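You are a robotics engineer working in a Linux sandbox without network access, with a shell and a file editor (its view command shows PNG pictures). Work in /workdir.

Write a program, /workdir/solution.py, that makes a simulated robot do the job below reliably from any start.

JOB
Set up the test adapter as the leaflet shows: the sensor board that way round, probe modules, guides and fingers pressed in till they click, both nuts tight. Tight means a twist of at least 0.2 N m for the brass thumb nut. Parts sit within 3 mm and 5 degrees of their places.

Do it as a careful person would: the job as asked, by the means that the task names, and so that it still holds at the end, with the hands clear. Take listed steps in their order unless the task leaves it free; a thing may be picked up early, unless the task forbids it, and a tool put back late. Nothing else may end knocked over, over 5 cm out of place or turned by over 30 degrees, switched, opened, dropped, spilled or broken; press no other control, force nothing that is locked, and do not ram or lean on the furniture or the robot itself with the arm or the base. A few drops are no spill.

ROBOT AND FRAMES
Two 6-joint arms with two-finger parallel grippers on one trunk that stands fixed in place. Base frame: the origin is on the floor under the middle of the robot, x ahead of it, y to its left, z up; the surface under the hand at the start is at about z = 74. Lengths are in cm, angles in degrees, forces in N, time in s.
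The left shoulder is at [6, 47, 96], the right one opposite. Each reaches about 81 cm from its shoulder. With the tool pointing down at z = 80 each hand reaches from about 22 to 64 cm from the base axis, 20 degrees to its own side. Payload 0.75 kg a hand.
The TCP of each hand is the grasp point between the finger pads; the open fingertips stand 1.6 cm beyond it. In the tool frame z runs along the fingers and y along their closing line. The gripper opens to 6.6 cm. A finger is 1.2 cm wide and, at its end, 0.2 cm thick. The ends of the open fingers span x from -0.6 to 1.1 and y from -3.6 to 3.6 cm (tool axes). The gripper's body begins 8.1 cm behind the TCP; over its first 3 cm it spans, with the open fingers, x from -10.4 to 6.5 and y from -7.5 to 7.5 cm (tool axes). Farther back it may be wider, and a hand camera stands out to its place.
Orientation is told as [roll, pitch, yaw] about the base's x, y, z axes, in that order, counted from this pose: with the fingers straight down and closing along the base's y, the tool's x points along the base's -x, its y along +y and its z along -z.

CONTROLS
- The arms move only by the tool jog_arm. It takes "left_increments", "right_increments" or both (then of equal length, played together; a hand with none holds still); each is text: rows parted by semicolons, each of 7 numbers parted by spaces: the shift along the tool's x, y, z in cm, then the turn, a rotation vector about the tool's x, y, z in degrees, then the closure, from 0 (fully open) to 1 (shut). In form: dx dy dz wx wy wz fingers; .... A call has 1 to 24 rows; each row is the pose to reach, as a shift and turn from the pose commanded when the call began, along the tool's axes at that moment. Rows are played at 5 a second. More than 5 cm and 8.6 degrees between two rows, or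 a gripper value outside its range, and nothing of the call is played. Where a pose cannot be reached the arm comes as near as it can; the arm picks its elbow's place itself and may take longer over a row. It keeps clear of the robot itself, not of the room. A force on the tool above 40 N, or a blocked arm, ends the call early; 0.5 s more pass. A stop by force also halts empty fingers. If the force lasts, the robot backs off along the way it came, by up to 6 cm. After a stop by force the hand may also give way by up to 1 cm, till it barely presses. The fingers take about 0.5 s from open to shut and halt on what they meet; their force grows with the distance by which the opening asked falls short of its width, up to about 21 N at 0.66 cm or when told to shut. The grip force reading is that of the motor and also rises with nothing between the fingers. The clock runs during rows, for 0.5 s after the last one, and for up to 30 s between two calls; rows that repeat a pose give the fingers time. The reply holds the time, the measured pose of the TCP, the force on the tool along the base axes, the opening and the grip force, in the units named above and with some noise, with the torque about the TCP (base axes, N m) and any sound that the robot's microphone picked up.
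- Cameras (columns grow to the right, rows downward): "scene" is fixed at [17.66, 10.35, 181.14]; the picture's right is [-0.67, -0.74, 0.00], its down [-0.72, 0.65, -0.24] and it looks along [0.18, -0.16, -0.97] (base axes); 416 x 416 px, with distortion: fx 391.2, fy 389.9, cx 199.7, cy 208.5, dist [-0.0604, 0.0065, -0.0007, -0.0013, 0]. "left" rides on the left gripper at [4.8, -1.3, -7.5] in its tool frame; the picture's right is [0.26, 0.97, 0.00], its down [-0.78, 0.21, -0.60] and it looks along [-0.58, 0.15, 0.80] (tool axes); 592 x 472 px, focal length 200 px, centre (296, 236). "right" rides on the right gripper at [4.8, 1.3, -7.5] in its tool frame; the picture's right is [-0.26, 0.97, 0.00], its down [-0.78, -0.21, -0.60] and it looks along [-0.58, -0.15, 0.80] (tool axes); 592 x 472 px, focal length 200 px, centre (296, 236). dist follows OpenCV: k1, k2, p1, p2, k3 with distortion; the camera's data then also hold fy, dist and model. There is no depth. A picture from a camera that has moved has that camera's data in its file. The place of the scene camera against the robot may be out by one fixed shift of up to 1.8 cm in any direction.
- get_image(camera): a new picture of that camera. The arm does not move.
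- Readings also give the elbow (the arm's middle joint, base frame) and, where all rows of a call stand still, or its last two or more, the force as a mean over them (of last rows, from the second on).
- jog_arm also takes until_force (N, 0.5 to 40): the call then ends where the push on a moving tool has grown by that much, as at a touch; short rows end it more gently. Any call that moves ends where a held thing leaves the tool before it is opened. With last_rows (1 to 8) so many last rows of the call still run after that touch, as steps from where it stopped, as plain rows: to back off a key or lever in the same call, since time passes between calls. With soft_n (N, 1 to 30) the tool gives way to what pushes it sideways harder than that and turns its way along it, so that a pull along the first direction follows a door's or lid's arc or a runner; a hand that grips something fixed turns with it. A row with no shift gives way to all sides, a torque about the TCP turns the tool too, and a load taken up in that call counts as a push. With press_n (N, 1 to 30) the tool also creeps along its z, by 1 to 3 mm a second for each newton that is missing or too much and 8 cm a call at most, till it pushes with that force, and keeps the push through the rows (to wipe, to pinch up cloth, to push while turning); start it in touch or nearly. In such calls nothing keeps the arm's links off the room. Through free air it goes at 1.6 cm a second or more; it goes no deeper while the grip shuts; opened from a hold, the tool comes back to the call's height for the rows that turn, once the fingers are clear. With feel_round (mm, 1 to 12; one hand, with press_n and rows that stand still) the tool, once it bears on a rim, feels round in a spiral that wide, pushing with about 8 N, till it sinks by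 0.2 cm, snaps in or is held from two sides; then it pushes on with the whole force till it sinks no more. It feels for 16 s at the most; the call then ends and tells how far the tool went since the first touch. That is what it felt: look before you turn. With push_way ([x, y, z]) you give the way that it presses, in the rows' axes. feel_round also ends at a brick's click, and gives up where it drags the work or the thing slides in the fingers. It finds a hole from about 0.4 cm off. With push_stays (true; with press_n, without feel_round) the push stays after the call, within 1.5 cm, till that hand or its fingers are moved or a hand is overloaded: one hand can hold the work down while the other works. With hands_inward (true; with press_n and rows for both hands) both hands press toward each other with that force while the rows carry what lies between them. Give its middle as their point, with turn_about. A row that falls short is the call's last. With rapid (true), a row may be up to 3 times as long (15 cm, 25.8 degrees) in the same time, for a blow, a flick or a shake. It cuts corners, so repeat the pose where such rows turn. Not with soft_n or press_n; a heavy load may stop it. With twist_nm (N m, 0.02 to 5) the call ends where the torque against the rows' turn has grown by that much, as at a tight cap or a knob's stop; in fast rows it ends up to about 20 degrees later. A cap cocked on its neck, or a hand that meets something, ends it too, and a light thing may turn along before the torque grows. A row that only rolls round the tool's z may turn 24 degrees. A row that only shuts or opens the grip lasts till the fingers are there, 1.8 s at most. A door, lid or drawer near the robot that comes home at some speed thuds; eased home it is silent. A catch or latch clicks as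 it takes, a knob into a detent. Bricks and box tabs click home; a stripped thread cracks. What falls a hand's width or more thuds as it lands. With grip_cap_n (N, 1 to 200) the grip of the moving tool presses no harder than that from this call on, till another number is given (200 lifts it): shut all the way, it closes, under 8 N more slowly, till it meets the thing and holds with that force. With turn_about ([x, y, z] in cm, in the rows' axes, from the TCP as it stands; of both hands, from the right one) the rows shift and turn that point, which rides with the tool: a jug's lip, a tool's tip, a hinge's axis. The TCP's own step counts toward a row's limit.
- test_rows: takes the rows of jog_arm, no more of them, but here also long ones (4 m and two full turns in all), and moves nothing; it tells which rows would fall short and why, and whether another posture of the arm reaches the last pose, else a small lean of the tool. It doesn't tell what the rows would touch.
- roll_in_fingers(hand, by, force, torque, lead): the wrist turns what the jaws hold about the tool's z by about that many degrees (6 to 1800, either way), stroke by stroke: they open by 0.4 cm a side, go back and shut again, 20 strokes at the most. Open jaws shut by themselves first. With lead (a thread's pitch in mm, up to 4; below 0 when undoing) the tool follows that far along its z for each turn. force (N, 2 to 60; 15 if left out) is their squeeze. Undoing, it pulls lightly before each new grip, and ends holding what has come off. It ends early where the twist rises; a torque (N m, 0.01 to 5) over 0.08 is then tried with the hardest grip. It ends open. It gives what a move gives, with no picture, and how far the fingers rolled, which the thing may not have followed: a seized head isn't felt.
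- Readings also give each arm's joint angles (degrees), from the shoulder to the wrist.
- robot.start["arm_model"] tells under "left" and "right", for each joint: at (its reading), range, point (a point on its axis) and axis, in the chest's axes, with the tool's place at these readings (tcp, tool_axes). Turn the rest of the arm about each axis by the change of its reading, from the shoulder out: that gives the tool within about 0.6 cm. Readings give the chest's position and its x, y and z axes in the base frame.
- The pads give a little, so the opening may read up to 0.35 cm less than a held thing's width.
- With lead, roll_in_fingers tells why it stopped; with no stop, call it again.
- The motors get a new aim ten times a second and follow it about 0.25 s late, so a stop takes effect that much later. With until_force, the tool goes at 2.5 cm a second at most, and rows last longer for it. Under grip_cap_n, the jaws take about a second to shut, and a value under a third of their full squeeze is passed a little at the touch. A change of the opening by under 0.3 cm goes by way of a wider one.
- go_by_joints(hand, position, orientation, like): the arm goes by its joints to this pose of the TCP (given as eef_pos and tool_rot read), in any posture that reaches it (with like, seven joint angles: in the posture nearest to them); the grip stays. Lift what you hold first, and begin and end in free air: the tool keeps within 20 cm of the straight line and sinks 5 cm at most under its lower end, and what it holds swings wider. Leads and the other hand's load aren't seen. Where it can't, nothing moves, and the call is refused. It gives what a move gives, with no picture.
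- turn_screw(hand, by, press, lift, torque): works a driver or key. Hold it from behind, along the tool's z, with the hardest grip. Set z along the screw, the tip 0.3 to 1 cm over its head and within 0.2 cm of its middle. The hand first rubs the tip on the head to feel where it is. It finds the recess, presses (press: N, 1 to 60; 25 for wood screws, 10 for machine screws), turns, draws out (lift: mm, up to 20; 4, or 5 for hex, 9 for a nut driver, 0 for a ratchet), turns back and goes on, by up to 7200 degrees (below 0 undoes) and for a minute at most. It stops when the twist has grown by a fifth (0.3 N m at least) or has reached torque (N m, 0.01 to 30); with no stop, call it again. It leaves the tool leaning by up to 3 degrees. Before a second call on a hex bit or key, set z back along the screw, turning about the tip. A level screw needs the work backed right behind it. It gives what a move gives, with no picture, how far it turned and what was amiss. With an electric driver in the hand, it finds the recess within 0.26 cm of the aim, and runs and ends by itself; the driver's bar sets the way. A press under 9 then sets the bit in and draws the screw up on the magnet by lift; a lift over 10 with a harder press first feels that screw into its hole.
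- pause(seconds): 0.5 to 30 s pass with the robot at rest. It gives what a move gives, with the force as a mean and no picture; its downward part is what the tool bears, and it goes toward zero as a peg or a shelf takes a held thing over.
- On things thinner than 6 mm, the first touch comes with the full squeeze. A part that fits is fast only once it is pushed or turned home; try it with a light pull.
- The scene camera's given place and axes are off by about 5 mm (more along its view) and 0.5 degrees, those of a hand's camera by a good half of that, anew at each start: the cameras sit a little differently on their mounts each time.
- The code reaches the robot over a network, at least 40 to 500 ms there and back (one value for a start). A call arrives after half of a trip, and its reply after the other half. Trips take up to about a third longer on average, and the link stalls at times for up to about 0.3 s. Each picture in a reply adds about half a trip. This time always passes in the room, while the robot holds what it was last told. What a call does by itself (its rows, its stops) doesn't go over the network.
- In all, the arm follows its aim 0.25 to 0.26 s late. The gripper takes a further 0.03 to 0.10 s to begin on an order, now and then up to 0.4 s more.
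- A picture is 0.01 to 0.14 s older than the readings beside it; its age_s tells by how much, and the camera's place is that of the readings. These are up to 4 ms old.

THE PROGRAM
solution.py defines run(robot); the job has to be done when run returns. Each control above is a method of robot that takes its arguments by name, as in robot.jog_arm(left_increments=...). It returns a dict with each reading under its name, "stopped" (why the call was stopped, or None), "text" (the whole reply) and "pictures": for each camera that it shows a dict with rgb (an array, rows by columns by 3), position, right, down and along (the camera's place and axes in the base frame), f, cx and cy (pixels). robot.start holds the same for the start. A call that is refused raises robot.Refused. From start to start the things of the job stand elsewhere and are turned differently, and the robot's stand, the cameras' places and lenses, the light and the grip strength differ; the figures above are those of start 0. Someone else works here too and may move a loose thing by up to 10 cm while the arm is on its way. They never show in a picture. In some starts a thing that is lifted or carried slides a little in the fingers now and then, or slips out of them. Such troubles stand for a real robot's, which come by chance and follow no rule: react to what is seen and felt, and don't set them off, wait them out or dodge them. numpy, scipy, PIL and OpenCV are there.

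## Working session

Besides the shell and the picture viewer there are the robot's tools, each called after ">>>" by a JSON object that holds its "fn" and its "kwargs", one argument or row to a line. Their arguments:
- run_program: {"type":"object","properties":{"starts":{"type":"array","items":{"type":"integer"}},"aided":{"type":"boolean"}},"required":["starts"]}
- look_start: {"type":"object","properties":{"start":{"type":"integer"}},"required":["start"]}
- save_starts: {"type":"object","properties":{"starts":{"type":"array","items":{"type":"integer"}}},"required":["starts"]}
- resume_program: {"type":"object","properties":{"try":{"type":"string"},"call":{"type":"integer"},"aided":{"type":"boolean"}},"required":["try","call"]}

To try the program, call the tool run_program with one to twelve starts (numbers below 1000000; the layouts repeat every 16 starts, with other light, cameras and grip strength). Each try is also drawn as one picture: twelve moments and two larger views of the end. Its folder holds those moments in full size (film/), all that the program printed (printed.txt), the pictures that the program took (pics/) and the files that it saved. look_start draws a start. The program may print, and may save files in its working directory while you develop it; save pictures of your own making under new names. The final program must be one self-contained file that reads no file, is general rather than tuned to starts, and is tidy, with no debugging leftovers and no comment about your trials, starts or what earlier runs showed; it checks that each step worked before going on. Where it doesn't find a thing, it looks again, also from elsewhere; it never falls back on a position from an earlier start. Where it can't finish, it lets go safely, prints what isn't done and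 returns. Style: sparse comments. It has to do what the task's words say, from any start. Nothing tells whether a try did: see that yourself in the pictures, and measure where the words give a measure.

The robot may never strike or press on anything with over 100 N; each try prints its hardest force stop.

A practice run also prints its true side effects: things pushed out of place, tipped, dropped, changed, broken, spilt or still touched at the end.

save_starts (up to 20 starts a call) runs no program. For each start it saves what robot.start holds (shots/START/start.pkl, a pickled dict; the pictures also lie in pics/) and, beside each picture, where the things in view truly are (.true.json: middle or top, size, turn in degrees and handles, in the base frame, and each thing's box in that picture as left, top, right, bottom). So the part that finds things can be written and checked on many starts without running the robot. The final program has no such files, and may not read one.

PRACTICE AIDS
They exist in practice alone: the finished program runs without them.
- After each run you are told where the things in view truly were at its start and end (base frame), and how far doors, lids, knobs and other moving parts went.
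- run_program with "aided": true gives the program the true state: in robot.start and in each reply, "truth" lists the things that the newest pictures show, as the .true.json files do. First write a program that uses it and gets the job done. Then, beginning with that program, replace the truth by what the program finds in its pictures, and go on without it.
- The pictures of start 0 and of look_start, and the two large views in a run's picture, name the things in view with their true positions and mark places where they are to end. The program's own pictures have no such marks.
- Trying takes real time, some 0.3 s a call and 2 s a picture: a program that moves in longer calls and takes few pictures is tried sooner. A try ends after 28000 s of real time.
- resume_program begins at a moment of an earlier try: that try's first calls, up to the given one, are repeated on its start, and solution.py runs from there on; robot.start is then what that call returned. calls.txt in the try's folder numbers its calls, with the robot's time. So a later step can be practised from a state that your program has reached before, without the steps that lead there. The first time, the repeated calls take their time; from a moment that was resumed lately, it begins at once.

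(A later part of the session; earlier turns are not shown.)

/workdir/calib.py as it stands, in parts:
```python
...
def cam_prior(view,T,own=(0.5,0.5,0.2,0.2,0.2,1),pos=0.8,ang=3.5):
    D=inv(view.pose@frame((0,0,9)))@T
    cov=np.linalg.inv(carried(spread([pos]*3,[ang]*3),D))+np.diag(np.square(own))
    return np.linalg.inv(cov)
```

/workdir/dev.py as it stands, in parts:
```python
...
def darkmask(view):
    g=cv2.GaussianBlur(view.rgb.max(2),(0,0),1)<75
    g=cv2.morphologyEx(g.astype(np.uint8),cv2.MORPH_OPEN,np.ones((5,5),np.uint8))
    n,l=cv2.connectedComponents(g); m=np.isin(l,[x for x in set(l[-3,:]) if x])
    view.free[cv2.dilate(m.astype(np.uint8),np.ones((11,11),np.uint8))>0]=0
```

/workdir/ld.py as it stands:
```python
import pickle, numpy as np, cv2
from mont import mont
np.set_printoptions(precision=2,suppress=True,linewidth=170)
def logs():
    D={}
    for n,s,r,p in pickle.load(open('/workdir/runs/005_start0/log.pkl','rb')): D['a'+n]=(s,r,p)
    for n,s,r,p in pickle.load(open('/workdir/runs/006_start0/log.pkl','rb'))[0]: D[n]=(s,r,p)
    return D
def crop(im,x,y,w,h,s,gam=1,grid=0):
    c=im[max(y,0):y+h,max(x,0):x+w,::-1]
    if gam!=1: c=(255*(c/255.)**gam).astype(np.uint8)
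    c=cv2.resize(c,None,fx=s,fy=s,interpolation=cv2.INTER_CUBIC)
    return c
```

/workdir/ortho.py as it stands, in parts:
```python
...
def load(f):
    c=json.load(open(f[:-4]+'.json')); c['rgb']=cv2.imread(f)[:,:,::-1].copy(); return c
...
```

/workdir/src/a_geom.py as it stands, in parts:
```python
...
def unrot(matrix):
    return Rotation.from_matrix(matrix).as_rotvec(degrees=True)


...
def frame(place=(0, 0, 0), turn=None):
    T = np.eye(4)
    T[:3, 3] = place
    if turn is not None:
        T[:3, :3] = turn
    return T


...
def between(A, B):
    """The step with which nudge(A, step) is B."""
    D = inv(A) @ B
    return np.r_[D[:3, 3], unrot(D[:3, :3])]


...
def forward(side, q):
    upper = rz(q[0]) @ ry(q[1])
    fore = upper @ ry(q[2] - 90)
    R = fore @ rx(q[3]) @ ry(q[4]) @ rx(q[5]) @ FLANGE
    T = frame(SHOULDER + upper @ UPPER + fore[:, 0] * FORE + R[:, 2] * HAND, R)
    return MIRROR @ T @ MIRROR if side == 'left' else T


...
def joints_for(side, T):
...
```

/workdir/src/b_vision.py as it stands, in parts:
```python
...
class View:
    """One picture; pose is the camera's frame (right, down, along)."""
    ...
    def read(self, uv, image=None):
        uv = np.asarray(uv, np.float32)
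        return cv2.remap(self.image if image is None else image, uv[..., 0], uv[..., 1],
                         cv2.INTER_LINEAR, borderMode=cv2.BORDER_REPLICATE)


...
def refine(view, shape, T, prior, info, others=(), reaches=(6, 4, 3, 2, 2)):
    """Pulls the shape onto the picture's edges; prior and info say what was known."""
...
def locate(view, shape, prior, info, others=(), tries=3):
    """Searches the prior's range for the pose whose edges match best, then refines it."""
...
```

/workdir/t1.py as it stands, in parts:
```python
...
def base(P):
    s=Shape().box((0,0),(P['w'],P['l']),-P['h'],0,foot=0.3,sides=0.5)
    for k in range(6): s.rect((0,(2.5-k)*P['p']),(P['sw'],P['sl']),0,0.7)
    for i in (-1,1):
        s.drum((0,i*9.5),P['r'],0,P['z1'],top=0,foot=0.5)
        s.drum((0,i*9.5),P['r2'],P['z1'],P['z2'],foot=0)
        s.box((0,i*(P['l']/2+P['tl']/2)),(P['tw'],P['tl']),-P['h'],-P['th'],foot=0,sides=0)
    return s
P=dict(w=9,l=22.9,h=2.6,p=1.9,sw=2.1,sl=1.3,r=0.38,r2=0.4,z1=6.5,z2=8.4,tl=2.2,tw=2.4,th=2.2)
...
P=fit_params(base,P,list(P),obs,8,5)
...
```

```bash
cd /workdir; cat > t3.py <<'EOF'
from calib import *
import matplotlib
EOF
python3 t3.py 2>&1 | tail -1; cat > t3.py <<'EOF'
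from calib import *
F=pickle.load(open(sorted(glob.glob('runs/*_start0/log.pkl'))[-1],'rb'))
s='right'
for tag,p,R,r,pic in F:
    Tc=frame(p,R); T=frame(r[s+'_eef_pos'],Rotation.from_euler('xyz',r[s+'_tool_rot'],degrees=True).as_matrix()@DOWN)
    q=np.delete(r[s+'_joint angles'],2)
    print(tag.ljust(5),r['t'],p-[57,-5,82],T[:3,3]-[57,-5,82],joints_for(s,Tc)-joints_for(s,T),np.round(r[s+'_ft_force']))
EOF
python3 t3.py
```

```text
ModuleNotFoundError: No module named 'matplotlib'
go    14.4 [0. 0. 0.] [-0.05 -0.04  0.06] [-0.02 -0.16  0.63 -0.55 -0.9   0.56] [-8. -9.  2.]
pause 15.4 [0. 0. 0.] [-0.04 -0.03  0.07] [-0.02 -0.19  0.71 -0.57 -0.93  0.6 ] [-7. -9.  2.]
pause 16.5 [0. 0. 0.] [-0.04 -0.02  0.07] [-0.03 -0.21  0.75 -0.58 -0.95  0.61] [-7. -7.  2.]
pause 17.5 [0. 0. 0.] [-0.03 -0.01  0.08] [-0.02 -0.22  0.78 -0.62 -0.93  0.58] [-7. -8.  2.]
ax0   18.3 [0.15 0.   0.  ] [-0.03  0.01  0.02] [-0.14 -0.02  0.26 -0.41 -0.73  0.36] [-10. -10.   2.]
ax0   19.1 [0.3 0.  0. ] [0.15 0.21 0.  ] [-0.21 -0.29  0.72 -0.49 -0.64  0.52] [ -9. -10.   2.]
ax0   19.9 [0.45 0.   0.  ] [ 0.22  0.16 -0.03] [-0.26 -0.14  0.35 -0.31 -0.59  0.26] [ -9. -11.   2.]
ax0   20.7 [0.6 0.  0. ] [ 0.44  0.15 -0.03] [-0.16 -0.13  0.34 -0.42 -0.38  0.48] [-10. -12.   2.]
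ax0   21.4 [0.75 0.   0.  ] [0.53 0.16 0.01] [-0.19  0.07  0.01 -0.39 -0.21  0.38] [-10. -10.   2.]
ax0   22.3 [0.6 0.  0. ] [0.55 0.17 0.  ] [-0.09 -0.33  0.81 -0.6  -0.51  0.7 ] [-6. -8.  2.]
ax0   23.0 [0.45 0.   0.  ] [ 0.46  0.01 -0.27] [ 0.02 -0.59  0.81 -0.5  -0.53  0.53] [4. 6. 0.]
ax0   23.9 [0.3 0.  0. ] [ 0.35 -0.13 -0.54] [ 0.14 -0.83  0.85 -0.57 -0.56  0.57] [6. 7. 0.]
ax0   24.6 [0.15 0.   0.  ] [ 0.24 -0.31 -0.83] [ 0.28 -1.04  0.77 -0.59 -0.55  0.63] [ 9.  8. -2.]
ax0   25.5 [0. 0. 0.] [-0.06 -0.34 -1.22] [ 0.19 -1.26  0.51 -0.46 -0.46  0.41] [10. 10. -3.]
ax0   26.2 [-0.15  0.    0.  ] [-0.08 -0.32 -1.22] [ 0.27 -1.54  1.06 -0.64 -0.62  0.72] [ 8.  9. -3.]
ax0   27.1 [-0.3  0.   0. ] [-0.33 -0.34 -1.49] [ 0.21 -1.76  1.03 -0.66 -0.7   0.73] [10. 12. -4.]
ax0   27.8 [-0.45  0.    0.  ] [-0.48 -0.3  -1.63] [ 0.2  -2.    1.28 -0.79 -0.73  0.81] [11. 12. -4.]
ax0   28.7 [-0.6  0.   0. ] [-0.65 -0.34 -1.73] [ 0.19 -2.05  1.17 -0.66 -0.71  0.64] [12. 13. -5.]
ax0   29.4 [-0.75  0.    0.  ] [-0.83 -0.37 -1.77] [ 0.19 -1.98  0.93 -0.57 -0.58  0.51] [11. 13. -4.]
ax0   30.2 [-0.6  0.   0. ] [-0.79 -0.36 -1.68] [ 0.1  -1.72  0.6  -0.5  -0.58  0.35] [ 4.  6. -4.]
ax0   31.0 [-0.45  0.    0.  ] [-0.78 -0.27 -1.58] [-0.06 -1.44  0.2  -0.31 -0.43  0.2 ] [-2. -2. -3.]
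ax0   31.8 [-0.3  0.   0. ] [-0.63 -0.09 -1.26] [-0.15 -1.21  0.3  -0.36 -0.39  0.32] [-4. -4. -2.]
ax0   32.6 [-0.15  0.    0.  ] [-0.36  0.11 -0.76] [-0.15 -0.94  0.65 -0.54 -0.36  0.65] [-7. -7. -1.]
ax0   33.4 [0. 0. 0.] [-0.18  0.08 -0.56] [-0.14 -0.73  0.6  -0.49 -0.46  0.55] [-6. -7. -0.]
ax1   34.2 [0.   0.15 0.  ] [-0.03  0.19 -0.18] [-0.02 -0.38  0.53 -0.38 -0.37  0.38] [ -8. -10.   2.]
ax1   35.0 [0.  0.3 0. ] [ 0.03  0.22 -0.03] [ 0.08 -0.09  0.22 -0.26 -0.28  0.21] [ -8. -10.   1.]
ax1   35.8 [0.   0.45 0.  ] [ 0.12  0.3  -0.02] [ 0.18 -0.16  0.37 -0.3  -0.34  0.28] [ -9. -12.   2.]
ax1   36.6 [0.  0.6 0. ] [ 0.15  0.42 -0.05] [ 0.22 -0.18  0.35 -0.29 -0.29  0.28] [ -9. -10.   2.]
ax1   37.4 [0.   0.75 0.  ] [0.15 0.59 0.06] [ 0.23 -0.05  0.31 -0.38 -0.26  0.39] [ -9. -11.   1.]
ax1   38.2 [0.  0.6 0. ] [0.14 0.59 0.05] [ 0.12 -0.36  0.91 -0.51 -0.55  0.53] [-3. -3.  1.]
ax1   39.0 [0.   0.45 0.  ] [ 0.11  0.57 -0.05] [ 0.02 -0.73  1.49 -0.69 -0.85  0.75] [4. 5. 1.]
ax1   39.8 [0.  0.3 0. ] [-0.08  0.42 -0.52] [-0.08 -0.95  1.12 -0.68 -0.63  0.78] [ 5.  6. -0.]
ax1   40.5 [0.   0.15 0.  ] [-0.17  0.22 -0.9 ] [-0.11 -1.22  0.99 -0.61 -0.57  0.67] [ 8. 10. -2.]
ax1   41.4 [0. 0. 0.] [-0.26 -0.02 -1.26] [-0.1  -1.43  0.81 -0.69 -0.53  0.71] [ 8. 11. -3.]
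ax1   42.1 [ 0.   -0.15  0.  ] [-0.35 -0.24 -1.59] [-0.14 -1.68  0.71 -0.62 -0.58  0.56] [10. 12. -4.]
ax1   43.0 [ 0.  -0.3  0. ] [-0.3  -0.3  -1.64] [-0.15 -1.95  1.15 -0.74 -0.66  0.79] [11. 13. -4.]
ax1   43.8 [ 0.   -0.45  0.  ] [-0.33 -0.43 -1.69] [-0.19 -1.98  1.11 -0.69 -0.62  0.7 ] [11. 14. -4.]
ax1   44.6 [ 0.  -0.6  0. ] [-0.42 -0.56 -1.74] [-0.26 -1.95  1.   -0.73 -0.66  0.71] [12. 14. -5.]
ax1   45.5 [ 0.   -0.75  0.  ] [-0.37 -0.81 -1.77] [-0.17 -1.92  0.86 -0.67 -0.59  0.62] [ 9. 10. -4.]
ax1   46.4 [ 0.  -0.6  0. ] [-0.35 -0.8  -1.73] [-0.07 -1.63  0.31 -0.42 -0.3   0.4 ] [-0. -0. -4.]
ax1   47.1 [ 0.   -0.45  0.  ] [-0.23 -0.68 -1.49] [ 0.02 -1.41  0.28 -0.37 -0.22  0.29] [-3. -4. -3.]
ax1   48.0 [ 0.  -0.3  0. ] [-0.15 -0.63 -1.25] [ 0.15 -1.04 -0.01 -0.37 -0.1   0.26] [-4. -5. -2.]
ax1   48.7 [ 0.   -0.15  0.  ] [-0.01 -0.45 -0.89] [ 0.22 -0.79  0.09 -0.3  -0.06  0.27] [-5. -6. -1.]
ax1   49.6 [0. 0. 0.] [ 0.02 -0.24 -0.58] [ 0.19 -0.58  0.26 -0.41 -0.26  0.35] [-6. -8.  0.]
ax2   50.3 [0.   0.   0.15] [ 0.   -0.25 -0.57] [ 0.18 -0.68  0.18 -0.29 -0.16  0.25] [-5. -6. -1.]
ax2   51.1 [0.  0.  0.3] [ 0.02 -0.23 -0.48] [ 0.2  -0.84  0.42 -0.46 -0.25  0.42] [-6. -7. -0.]
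ax2   51.9 [0.   0.   0.45] [ 0.   -0.22 -0.48] [ 0.17 -0.99  0.42 -0.35 -0.19  0.32] [-1. -0. -2.]
ax2   52.7 [0.  0.  0.6] [ 0.   -0.23 -0.41] [ 0.16 -1.17  0.65 -0.43 -0.4   0.47] [-5. -5. -1.]
ax2   53.5 [0.   0.   0.75] [-0.02 -0.26 -0.41] [ 0.18 -1.26  0.58 -0.44 -0.33  0.5 ] [-4. -6. -2.]
ax2   54.4 [0.  0.  0.6] [-0.02 -0.25 -0.38] [ 0.17 -1.12  0.65 -0.56 -0.51  0.67] [-2. -2. -0.]
ax2   55.2 [0.   0.   0.45] [-0.02 -0.24 -0.36] [ 0.19 -0.91  0.58 -0.69 -0.51  0.84] [-2. -2.  0.]
ax2   56.0 [0.  0.  0.3] [-0.02 -0.23 -0.37] [ 0.15 -0.81  0.63 -0.61 -0.67  0.74] [-2. -4.  0.]
ax2   56.8 [0.   0.   0.15] [ 0.   -0.21 -0.35] [ 0.16 -0.71  0.76 -0.76 -0.81  0.88] [-4. -3.  1.]
ax2   57.6 [0. 0. 0.] [ 0.01 -0.2  -0.33] [ 0.15 -0.53  0.71 -0.72 -0.84  0.83] [-5. -5.  2.]
ax2   58.4 [ 0.    0.   -0.15] [ 0.02 -0.14 -0.3 ] [ 0.1  -0.44  0.85 -0.74 -0.98  0.84] [-6. -7.  3.]
ax2   59.2 [ 0.   0.  -0.3] [ 0.07 -0.07 -0.27] [ 0.13 -0.31  0.9  -0.84 -0.85  0.94] [-4. -5.  3.]
ax2   60.1 [ 0.    0.   -0.45] [ 0.11 -0.02 -0.25] [ 0.13 -0.14  0.82 -0.73 -0.68  0.75] [-0. -0.  2.]
ax2   61.0 [ 0.   0.  -0.6] [ 0.14 -0.04 -0.4 ] [ 0.16 -0.15  0.85 -0.75 -0.67  0.8 ] [-1. -2.  3.]
ax2   61.7 [ 0.    0.   -0.75] [ 0.15 -0.02 -0.42] [ 0.16  0.01  0.73 -0.71 -0.58  0.79] [-1. -1.  3.]
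ax2   62.6 [ 0.   0.  -0.6] [ 0.15 -0.02 -0.44] [ 0.16 -0.15  0.72 -0.61 -0.44  0.64] [-3. -2.  2.]
ax2   63.3 [ 0.    0.   -0.45] [ 0.14 -0.02 -0.45] [ 0.13 -0.36  0.81 -0.48 -0.47  0.48] [-1. -3.  2.]
ax2   64.2 [ 0.   0.  -0.3] [ 0.14 -0.02 -0.46] [ 0.13 -0.51  0.8  -0.39 -0.34  0.34] [-1. -1.  0.]
ax2   64.9 [ 0.    0.   -0.15] [ 0.14 -0.02 -0.47] [ 0.14 -0.62  0.69 -0.3  -0.1   0.27] [-1. -0.  0.]
ax2   65.8 [0. 0. 0.] [ 0.1  -0.05 -0.5 ] [ 0.14 -0.81  0.8  -0.43 -0.24  0.39] [0. 0. 0.]
plain 66.7 [ 0.06 -0.07  0.32] [ 0.05 -0.07 -0.54] [ 0.03 -1.11  0.72 -0.27 -0.12  0.17] [ 5.  5. -3.]
dith0 68.9 [ 0.06 -0.07  0.32] [-0.09 -0.25 -0.78] [ 0.03 -1.13  0.44 -0.4  -0.41  0.35] [-5. -4. -1.]
plain 69.9 [ 0.05 -0.27  0.18] [-0.08 -0.2  -0.77] [-0.08 -1.38  1.25 -0.78 -0.73  0.78] [ 8.  8. -1.]
dith1 73.0 [ 0.05 -0.27  0.18] [ 0.01 -0.34 -0.67] [ 0.06 -1.07  0.73 -0.5  -0.34  0.45] [-4. -6. -1.]
plain 74.0 [ 0.65  0.47 -0.35] [ 0.7   0.4  -0.48] [ 0.11 -0.26  0.4  -0.4  -0.29  0.49] [-10. -12.   2.]
dith0 76.2 [ 0.65  0.47 -0.35] [ 0.6   0.31 -1.4 ] [ 0.1  -1.35  1.02 -0.6  -0.63  0.62] [-1. -0. -2.]
plain 77.2 [-0.63 -0.31  0.02] [-0.72 -0.64 -1.73] [ 0.16 -2.02  1.05 -0.61 -0.66  0.55] [11. 12. -4.]
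dith1 80.2 [-0.63 -0.31  0.02] [-0.75 -0.54 -0.98] [ 0.07 -0.99  0.3  -0.31 -0.34  0.32] [-1. -1. -2.]
plain 81.2 [-1.16 -0.11 -0.62] [-1.12 -0.22 -1.12] [ 0.1  -0.84  0.93 -0.63 -0.71  0.64] [ 5.  7. -1.]
dith0 83.3 [-1.16 -0.11 -0.62] [-1.23 -0.34 -1.38] [ 0.11 -0.75  0.26 -0.4  -0.33  0.28] [-1. -1.  0.]
plain 84.4 [-0.37 -0.27 -0.16] [-0.43 -0.23 -0.39] [-0.01 -0.34  0.39 -0.5  -0.25  0.5 ] [ -7. -10.   1.]
dith1 87.3 [-0.37 -0.27 -0.16] [-0.48 -0.32 -1.08] [-0.01 -1.13  0.76 -0.56 -0.44  0.58] [ 2.  2. -2.]
plain 88.4 [ 0.21  0.52 -0.06] [ 0.29  0.56 -0.12] [ 0.05 -0.44  0.86 -0.43 -0.47  0.52] [-10. -12.   3.]
dith0 90.5 [ 0.21  0.52 -0.06] [ 0.16  0.38 -1.09] [ 0.1  -1.23  0.76 -0.49 -0.36  0.64] [ 2.  3. -1.]
plain 91.6 [ 0.68 -0.33  0.18] [ 0.69 -0.5  -1.49] [ 0.11 -2.3   1.75 -0.57 -0.82  0.75] [11. 13. -4.]
dith1 94.5 [ 0.68 -0.33  0.18] [ 0.57 -0.57 -0.97] [ 0.1  -1.21  0.56 -0.52 -0.48  0.59] [ 2.  2. -2.]
plain 95.5 [ 0.45  0.05 -0.37] [ 0.43 -0.05 -0.6 ] [ 0.1  -0.35  0.52 -0.72 -0.55  0.79] [ -8. -10.   2.]
dith0 97.7 [ 0.45  0.05 -0.37] [ 0.4  -0.17 -1.33] [ 0.12 -1.07  0.57 -0.44 -0.4   0.39] [ 6.  7. -2.]
plain 98.8 [-0.46 -0.23  0.11] [-0.53 -0.61 -1.67] [ 0.24 -1.96  0.93 -0.73 -0.54  0.74] [11. 12. -4.]
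dith1 101.7 [-0.46 -0.23  0.11] [-0.54 -0.43 -0.95] [ 0.1  -1.19  0.62 -0.51 -0.46  0.54] [-3. -4. -1.]
plain 102.7 [-0.5  -0.1  -0.08] [-0.54 -0.42 -0.93] [ 0.22 -0.82  0.32 -0.6  -0.4   0.65] [ 0. -0. -1.]
dith0 104.9 [-0.5  -0.1  -0.08] [-0.55 -0.39 -1.07] [ 0.18 -0.95  0.25 -0.37 -0.2   0.29] [-1.  0. -1.]
plain 105.9 [0.27 0.11 0.18] [0.22 0.17 0.14] [-0.03 -0.11  0.23 -0.31 -0.17  0.39] [ -9. -11.   2.]
dith1 108.9 [0.27 0.11 0.18] [ 0.23 -0.1  -0.73] [ 0.13 -1.02  0.56 -0.48 -0.41  0.59] [-6. -5. -1.]
```

```bash
cd /workdir; cat > t3.py <<'EOF'
import dev
from calib import *
from scipy.optimize import least_squares
F=pickle.load(open('runs/007_start0/log.pkl','rb'))
F2=pickle.load(open('runs/006_start0/log.pkl','rb'))[1]
RS=[f[3] for f in F]+[f[3] for f in F2]
def tool(r,s): return frame(r[s+'_eef_pos'],Rotation.from_euler('xyz',r[s+'_tool_rot'],degrees=True).as_matrix()@DOWN)
def res(x):
    dev.UPPER=np.array([x[0],0,x[1]]); dev.FORE=x[2]; dev.HAND=x[3]; dev.SHOULDER=np.array([6,-47,96])+x[4:7]
    return np.concatenate([between(forward(s,np.delete(r[s+'_joint angles'],2)),tool(r,s)) for r in RS[::2] for s in ['right']]+[x[4:7]*3])
o=least_squares(res,[6,30,30,20,0,0,0]); print(np.round(o.x,3),o.fun[:-3].reshape(-1,6).std(0))
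print([r['chest position'] for r in RS[:5]], np.array([np.delete(r['left_joint angles'],2) for r in RS[:100]]).std(0),np.array([r['left_eef_pos']+r['left_tool_rot'] for r in RS[:100]]).std(0).round(4))
def jac(s,q):
    T=forward(s,q); return np.array([between(T,forward(s,q+np.eye(6)[j]*.01))/.01 for j in range(6)]).T
def fused(r,s):
    q=np.delete(r[s+'_joint angles'],2); J=jac(s,q); W=np.r_[[1/.012]*3,[1/.04]*3]
    return q+np.linalg.lstsq(np.vstack([J*W[:,None],np.eye(6)/.04]),np.r_[between(forward(s,q),tool(r,s))*W,np.zeros(6)],rcond=None)[0]
last=None
for tag,p,R,r,pic in F[:45]:
    q=fused(r,'right')
    if last is not None: print(tag.ljust(5),q-last,joints_for('right',frame(p,R))-q)
    last=q
# link side vs motor side
exec(open('t1.py').read().split('obs=[]')[0].split('D=logs()')[1])
P.update(w=8.99,l=22.92,h=2.08,sw=1.98,sl=1.21,r=.384,r2=.371,z2=8.39,tl=2.22,tw=2.39,th=1.73)
B=base(P); E0=None
for tag,p,R,r,pic in F:
    if pic is None: continue
    v=View(pic); darkmask(v)
    if E0 is None: T=frame((58,-5,76.1)); E0=locate(v,B,T,cam_prior(v,T)).pose; Pi=inv(v.pose)@E0
    f=refine(v,B,E0,E0,np.eye(6)*.1); tl=tool(r,'right')
    e=E0@inv(f.pose)@tl
    print(tag,e[:3,3]-tl[:3,3],unrot(e[:3,:3]@tl[:3,:3].T),(joints_for('right',frame(p,R))-fused(r,'right'))[:3]) if tag!='dith0' else 0
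EOF
python3 t3.py
```

```text
[ 5.96 30.   29.99 19.98  0.    0.01  0.  ] [0.04 0.03 0.03 0.05 0.05 0.05]
[[-0.02, 0.01, 96.01], [-0.02, 0.01, 96.01], [-0.02, 0.01, 96.01], [-0.02, 0.01, 96.01], [-0.02, 0.01, 96.01]] [0.06 0.09 0.06 0.03 0.05 0.04] [0.04 0.02 0.02 0.05 0.05 0.05]
pause [-0.   -0.   -0.01 -0.   -0.   -0.  ] [-0.04 -0.18  0.67 -0.5  -0.92  0.54]
pause [ 0.01  0.03 -0.06  0.01  0.02 -0.01] [-0.04 -0.21  0.73 -0.51 -0.94  0.54]
pause [-0.01 -0.   -0.02  0.02 -0.02  0.02] [-0.04 -0.21  0.75 -0.53 -0.92  0.52]
ax0   [-0.    0.1  -0.1   0.07 -0.01 -0.2 ] [-0.15 -0.04  0.3  -0.41 -0.77  0.38]
ax0   [-0.04  0.56 -1.    0.22  0.03 -0.48] [-0.22 -0.31  0.74 -0.45 -0.65  0.52]
ax0   [-0.07  0.07 -0.07 -0.02  0.01 -0.02] [-0.26 -0.1   0.25 -0.24 -0.51  0.2 ]
ax0   [-0.19  0.36 -0.71  0.31  0.07 -0.6 ] [-0.18 -0.17  0.39 -0.36 -0.42  0.45]
ax0   [-0.08  0.1  -0.28  0.18  0.01 -0.23] [-0.21  0.03  0.08 -0.34 -0.26  0.33]
ax0   [-0.01  0.07 -0.11  0.01  0.04  0.02] [-0.09 -0.34  0.78 -0.54 -0.46  0.66]
ax0   [-0.   -0.03  0.5  -0.21 -0.05  0.42] [ 0.03 -0.6   0.86 -0.53 -0.57  0.59]
ax0   [-0.   -0.08  0.64 -0.2  -0.21  0.4 ] [ 0.14 -0.81  0.78 -0.52 -0.52  0.54]
ax0   [-0.01 -0.03  0.56 -0.18 -0.1   0.29] [ 0.26 -1.05  0.78 -0.53 -0.57  0.59]
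ax0   [ 0.19 -0.04  0.77 -0.24 -0.21  0.5 ] [ 0.18 -1.29  0.56 -0.48 -0.51  0.44]
ax0   [ 0.02 -0.    0.    0.    0.01  0.01] [ 0.27 -1.56  1.11 -0.67 -0.66  0.77]
ax0   [ 0.18 -0.07  0.61 -0.21 -0.09  0.39] [ 0.2  -1.75  1.03 -0.65 -0.7   0.72]
ax0   [ 0.13 -0.04  0.35 -0.15 -0.13  0.32] [ 0.19 -1.97  1.2  -0.68 -0.71  0.73]
ax0   [ 0.1  -0.23  0.63 -0.22 -0.18  0.41] [ 0.2  -2.    1.09 -0.65 -0.66  0.66]
ax0   [ 0.11 -0.26  0.61 -0.21 -0.18  0.4 ] [ 0.2  -2.    0.99 -0.62 -0.61  0.59]
ax0   [-0.02 -0.08 -0.01 -0.    0.01 -0.03] [ 0.1  -1.67  0.48 -0.44 -0.48  0.29]
ax0   [ 0.03  0.   -0.19  0.09  0.01 -0.29] [-0.04 -1.41  0.15 -0.34 -0.37  0.24]
ax0   [-0.01  0.02 -0.6   0.2   0.09 -0.41] [-0.14 -1.16  0.22 -0.36 -0.32  0.31]
ax0   [-0.09  0.03 -0.94  0.31  0.17 -0.61] [-0.16 -0.93  0.62 -0.48 -0.35  0.59]
ax0   [-0.14  0.02 -0.39  0.13  0.14 -0.26] [-0.13 -0.68  0.47 -0.42 -0.35  0.5 ]
ax1   [-0.01  0.01 -0.67  0.1   0.3  -0.09] [-0.02 -0.39  0.54 -0.38 -0.36  0.44]
ax1   [ 0.    0.07 -0.41  0.07  0.29 -0.02] [ 0.08 -0.15  0.33 -0.31 -0.34  0.3 ]
ax1   [ 0.    0.34 -0.69  0.13  0.31 -0.19] [ 0.18 -0.17  0.39 -0.3  -0.35  0.32]
ax1   [ 0.05  0.29 -0.52  0.1   0.19 -0.11] [ 0.22 -0.15  0.28 -0.26 -0.23  0.27]
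ax1   [ 0.1   0.23 -0.69  0.23  0.37 -0.29] [ 0.22 -0.06  0.32 -0.34 -0.28  0.4 ]
ax1   [ 0.   -0.    0.04 -0.02 -0.05  0.07] [ 0.12 -0.38  0.93 -0.46 -0.55  0.5 ]
ax1   [-0.01 -0.03  0.23 -0.   -0.13  0.01] [ 0.02 -0.66  1.33 -0.6  -0.73  0.65]
ax1   [-0.   -0.05  0.91 -0.11 -0.48  0.1 ] [-0.08 -0.93  1.05 -0.62 -0.55  0.72]
ax1   [-0.05 -0.02  0.69 -0.19 -0.26  0.22] [-0.13 -1.21  0.97 -0.57 -0.59  0.66]
ax1   [-0.1  -0.04  0.71 -0.1  -0.29  0.17] [-0.13 -1.47  0.86 -0.61 -0.6   0.64]
ax1   [-0.09 -0.08  0.74 -0.18 -0.33  0.24] [-0.14 -1.69  0.72 -0.57 -0.56  0.56]
ax1   [-0.07 -0.02  0.15 -0.05 -0.17  0.03] [-0.17 -1.96  1.15 -0.66 -0.68  0.68]
ax1   [-0.08 -0.26  0.6  -0.1  -0.31  0.13] [-0.19 -1.98  1.13 -0.69 -0.66  0.7 ]
ax1   [-0.02 -0.31  0.72 -0.17 -0.27  0.2 ] [-0.27 -1.96  0.98 -0.66 -0.66  0.64]
ax1   [-0.2  -0.32  0.71 -0.19 -0.38  0.22] [-0.17 -1.92  0.84 -0.6  -0.56  0.57]
ax1   [-0.    0.01 -0.08 -0.03  0.02 -0.01] [-0.07 -1.65  0.36 -0.44 -0.31  0.43]
ax1   [ 0.01  0.04 -0.5   0.03  0.18  0.01] [ 0.02 -1.41  0.28 -0.33 -0.21  0.28]
ax1   [-0.01 -0.06 -0.32  0.11  0.19 -0.1 ] [ 0.14 -1.07  0.02 -0.3  -0.12  0.23]
ax1   [ 0.02  0.03 -0.71  0.15  0.28 -0.22] [ 0.22 -0.81  0.14 -0.32 -0.1   0.3 ]
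ax1   [ 0.13  0.02 -0.59  0.12  0.35 -0.1 ] [ 0.19 -0.53  0.13 -0.31 -0.16  0.24]
ax2   [ 0.02 -0.   -0.03  0.01  0.14 -0.09] [ 0.16 -0.67  0.14 -0.22 -0.17  0.19]
ax0 [ 0. -0. -0.] [ 0.01 -0.    0.  ] [-0.15 -0.04  0.3 ]
ax0 [-0.01  0.01 -0.  ] [ 0.05  0.06 -0.01] [-0.26 -0.1   0.25]
ax0 [-0.01  0.03  0.05] [ 0.06  0.05 -0.03] [-0.21  0.03  0.08]
ax0 [ 0.   -0.    0.03] [-0.03 -0.04 -0.04] [ 0.03 -0.6   0.86]
ax0 [ 0.03 -0.04  0.04] [-0.13 -0.11 -0.11] [ 0.26 -1.05  0.78]
ax0 [ 0.03 -0.11  0.03] [-0.14 -0.1  -0.12] [ 0.27 -1.56  1.11]
ax0 [ 0.03 -0.17  0.05] [-0.1  -0.01 -0.17] [ 0.19 -1.97  1.2 ]
ax0 [ 0.02 -0.18  0.05] [-0.11  0.02 -0.18] [ 0.2  -2.    0.99]
ax0 [ 0.01 -0.18  0.04] [-0.08  0.07 -0.15] [-0.04 -1.41  0.15]
ax0 [-0.03 -0.1  -0.  ] [-0.    0.06 -0.06] [-0.16 -0.93  0.62]
ax1 [-0.02  0.   -0.01] [ 0.01  0.03 -0.03] [-0.02 -0.39  0.54]
ax1 [-0.02  0.03 -0.  ] [0.05 0.05 0.02] [ 0.18 -0.17  0.39]
ax1 [-0.05  0.03 -0.03] [0.03 0.02 0.  ] [ 0.22 -0.06  0.32]
ax1 [-0.02  0.01 -0.01] [0.03 0.01 0.02] [ 0.02 -0.66  1.33]
ax1 [ 0.   -0.07 -0.  ] [-0.09 -0.03 -0.1 ] [-0.13 -1.21  0.97]
ax1 [ 0.02 -0.15  0.04] [-0.14 -0.07 -0.16] [-0.14 -1.69  0.72]
ax1 [ 0.04 -0.17  0.06] [-0.15 -0.03 -0.18] [-0.19 -1.98  1.13]
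ax1 [ 0.05 -0.19  0.1 ] [-0.17 -0.03 -0.19] [-0.17 -1.92  0.84]
ax1 [ 0.04 -0.15  0.07] [-0.12 -0.04 -0.16] [ 0.02 -1.41  0.28]
ax1 [ 0.02 -0.09  0.04] [-0.11 -0.04 -0.1 ] [ 0.22 -0.81  0.14]
ax2 [-0.   -0.03  0.03] [-0.06 -0.05 -0.06] [ 0.16 -0.67  0.14]
ax2 [ 0.   -0.04  0.03] [-0.09 -0.05 -0.07] [ 0.15 -0.97  0.36]
ax2 [-0.01 -0.03  0.04] [-0.02 -0.03 -0.05] [ 0.17 -1.26  0.54]
ax2 [ 0.   -0.02  0.03] [-0.02 -0.03 -0.06] [ 0.16 -0.92  0.58]
ax2 [-0.   -0.04  0.06] [ 0.02 -0.   -0.07] [ 0.15 -0.69  0.71]
ax2 [-0.02  0.01  0.03] [-0.03 -0.03 -0.07] [ 0.12 -0.41  0.78]
ax2 [-0.    0.01  0.03] [ 0.01  0.02 -0.02] [ 0.13 -0.14  0.79]
ax2 [ 0.   -0.04  0.01] [-0.03  0.01 -0.04] [ 0.15 -0.01  0.79]
ax2 [ 0.01 -0.05  0.03] [-0.01  0.03 -0.03] [ 0.14 -0.35  0.79]
ax2 [-0.01 -0.03  0.01] [ 0.03  0.05 -0.04] [ 0.14 -0.66  0.75]
dith1 [ 0.01 -0.06  0.06] [-0.08 -0.01 -0.08] [ 0.05 -1.1   0.77]
dith1 [ 0.02 -0.13  0.04] [-0.15  0.03 -0.16] [ 0.08 -0.96  0.24]
dith1 [ 0.01 -0.11  0.02] [-0.12 -0.01 -0.12] [-0.01 -1.12  0.73]
dith1 [ 0.03 -0.06  0.08] [-0.11 -0.13 -0.1 ] [ 0.1  -1.2   0.55]
dith1 [ 0.02 -0.12  0.04] [-0.14  0.01 -0.13] [ 0.1  -1.21  0.64]
dith1 [ 0.01 -0.05  0.01] [-0.07 -0.04 -0.08] [ 0.13 -1.03  0.58]
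```

```bash
cd /workdir && ls && cat src/a_geom.py
```

```text
calib.py
dev.py
kdata.pkl
kin.py
ld.py
mont.py
ortho.py
pics
probe_lib.py
runs
shots
solution.py
src
start0
t1.py
t2.py
t3.py
v
"""Assembles the test adapter with two soft arms, guided by the hand cameras."""
import cv2
import numpy as np
from scipy.spatial.transform import Rotation

UP = np.array([0.0, 0.0, 1.0])
DOWN = np.diag([-1.0, 1.0, -1.0])
TABLE = 74.0


# ---------------------------------------------------------------- geometry

def rot(vector):
    return cv2.Rodrigues(np.radians(np.asarray(vector, float)))[0]


def unrot(matrix):
    return Rotation.from_matrix(matrix).as_rotvec(degrees=True)


def rx(angle):
    return rot([angle, 0, 0])


def ry(angle):
    return rot([0, angle, 0])


def rz(angle):
    return rot([0, 0, angle])


def frame(place=(0, 0, 0), turn=None):
    T = np.eye(4)
    T[:3, 3] = place
    if turn is not None:
        T[:3, :3] = turn
    return T


def inv(T):
    return frame(-T[:3, :3].T @ T[:3, 3], T[:3, :3].T)


def apply(T, points):
    return np.asarray(points, float) @ T[:3, :3].T + T[:3, 3]


def shifted(T, by):
    return frame(by) @ T


def nudge(T, step):
    """T shifted and turned along its own axes."""
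    return T @ frame(step[:3], rot(step[3:]))


def between(A, B):
    """The step with which nudge(A, step) is B."""
    D = inv(A) @ B
    return np.r_[D[:3, 3], unrot(D[:3, :3])]


def norm(v):
    return float(np.linalg.norm(v))


def unit(v):
    return np.asarray(v, float) / max(norm(v), 1e-9)


def wrap(angle, period=360.0):
    return (angle + period / 2) % period - period / 2


def yaw_of(T):
    return float(np.degrees(np.arctan2(T[1, 0] - T[0, 1], T[0, 0] + T[1, 1])))


def lean_of(T):
    return float(np.degrees(np.arccos(np.clip(T[2, 2], -1, 1))))


def leaning(heading, tilt, spin=0.0):
    """Tool axes: fingers tilted from straight down toward the heading, then spun."""
    return rz(heading) @ ry(-tilt) @ rz(spin) @ DOWN


# -------------------------------------------------------------- kinematics

SHOULDER = np.array([6.0, -47.0, 96.0])
UPPER, FORE, HAND = np.array([6.0, 0.0, 30.0]), 30.0, 20.0
MIRROR = np.diag([1.0, -1.0, 1.0, 1.0])
FLANGE = ry(-90) @ DOWN


def forward(side, q):
    upper = rz(q[0]) @ ry(q[1])
    fore = upper @ ry(q[2] - 90)
    R = fore @ rx(q[3]) @ ry(q[4]) @ rx(q[5]) @ FLANGE
    T = frame(SHOULDER + upper @ UPPER + fore[:, 0] * FORE + R[:, 2] * HAND, R)
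    return MIRROR @ T @ MIRROR if side == 'left' else T


def wrist_of(side, T):
    wrist = T[:3, 3] - HAND * T[:3, 2]
    return (wrist * [1, -1, 1] if side == 'left' else wrist) - SHOULDER


def joints_for(side, T):
    w = wrist_of(side, T)
    R = (MIRROR @ T @ MIRROR if side == 'left' else T)[:3, :3]
    a, d = norm(UPPER), norm(w)
    crank = np.degrees(np.arctan2(UPPER[0], UPPER[2]))
    bend = np.degrees(np.arccos(np.clip((d * d - a * a - FORE ** 2) / (2 * a * FORE), -1, 1)))
    rise = np.degrees(np.arcsin(w[2] / d) + np.arccos(np.clip((d * d + a * a - FORE ** 2) / (2 * a * d), -1, 1)))
    q = [np.degrees(np.arctan2(w[1], w[0])), 90 - crank - rise, bend + crank]
    E = (rz(q[0]) @ ry(q[1] + q[2] - 90)).T @ R @ FLANGE.T
    pitch = np.arccos(np.clip(E[0, 0], -1, 1))
    return np.r_[q, np.degrees([np.arctan2(E[1, 0], -E[2, 0]), pitch, np.arctan2(E[0, 1], E[0, 2])])]
```

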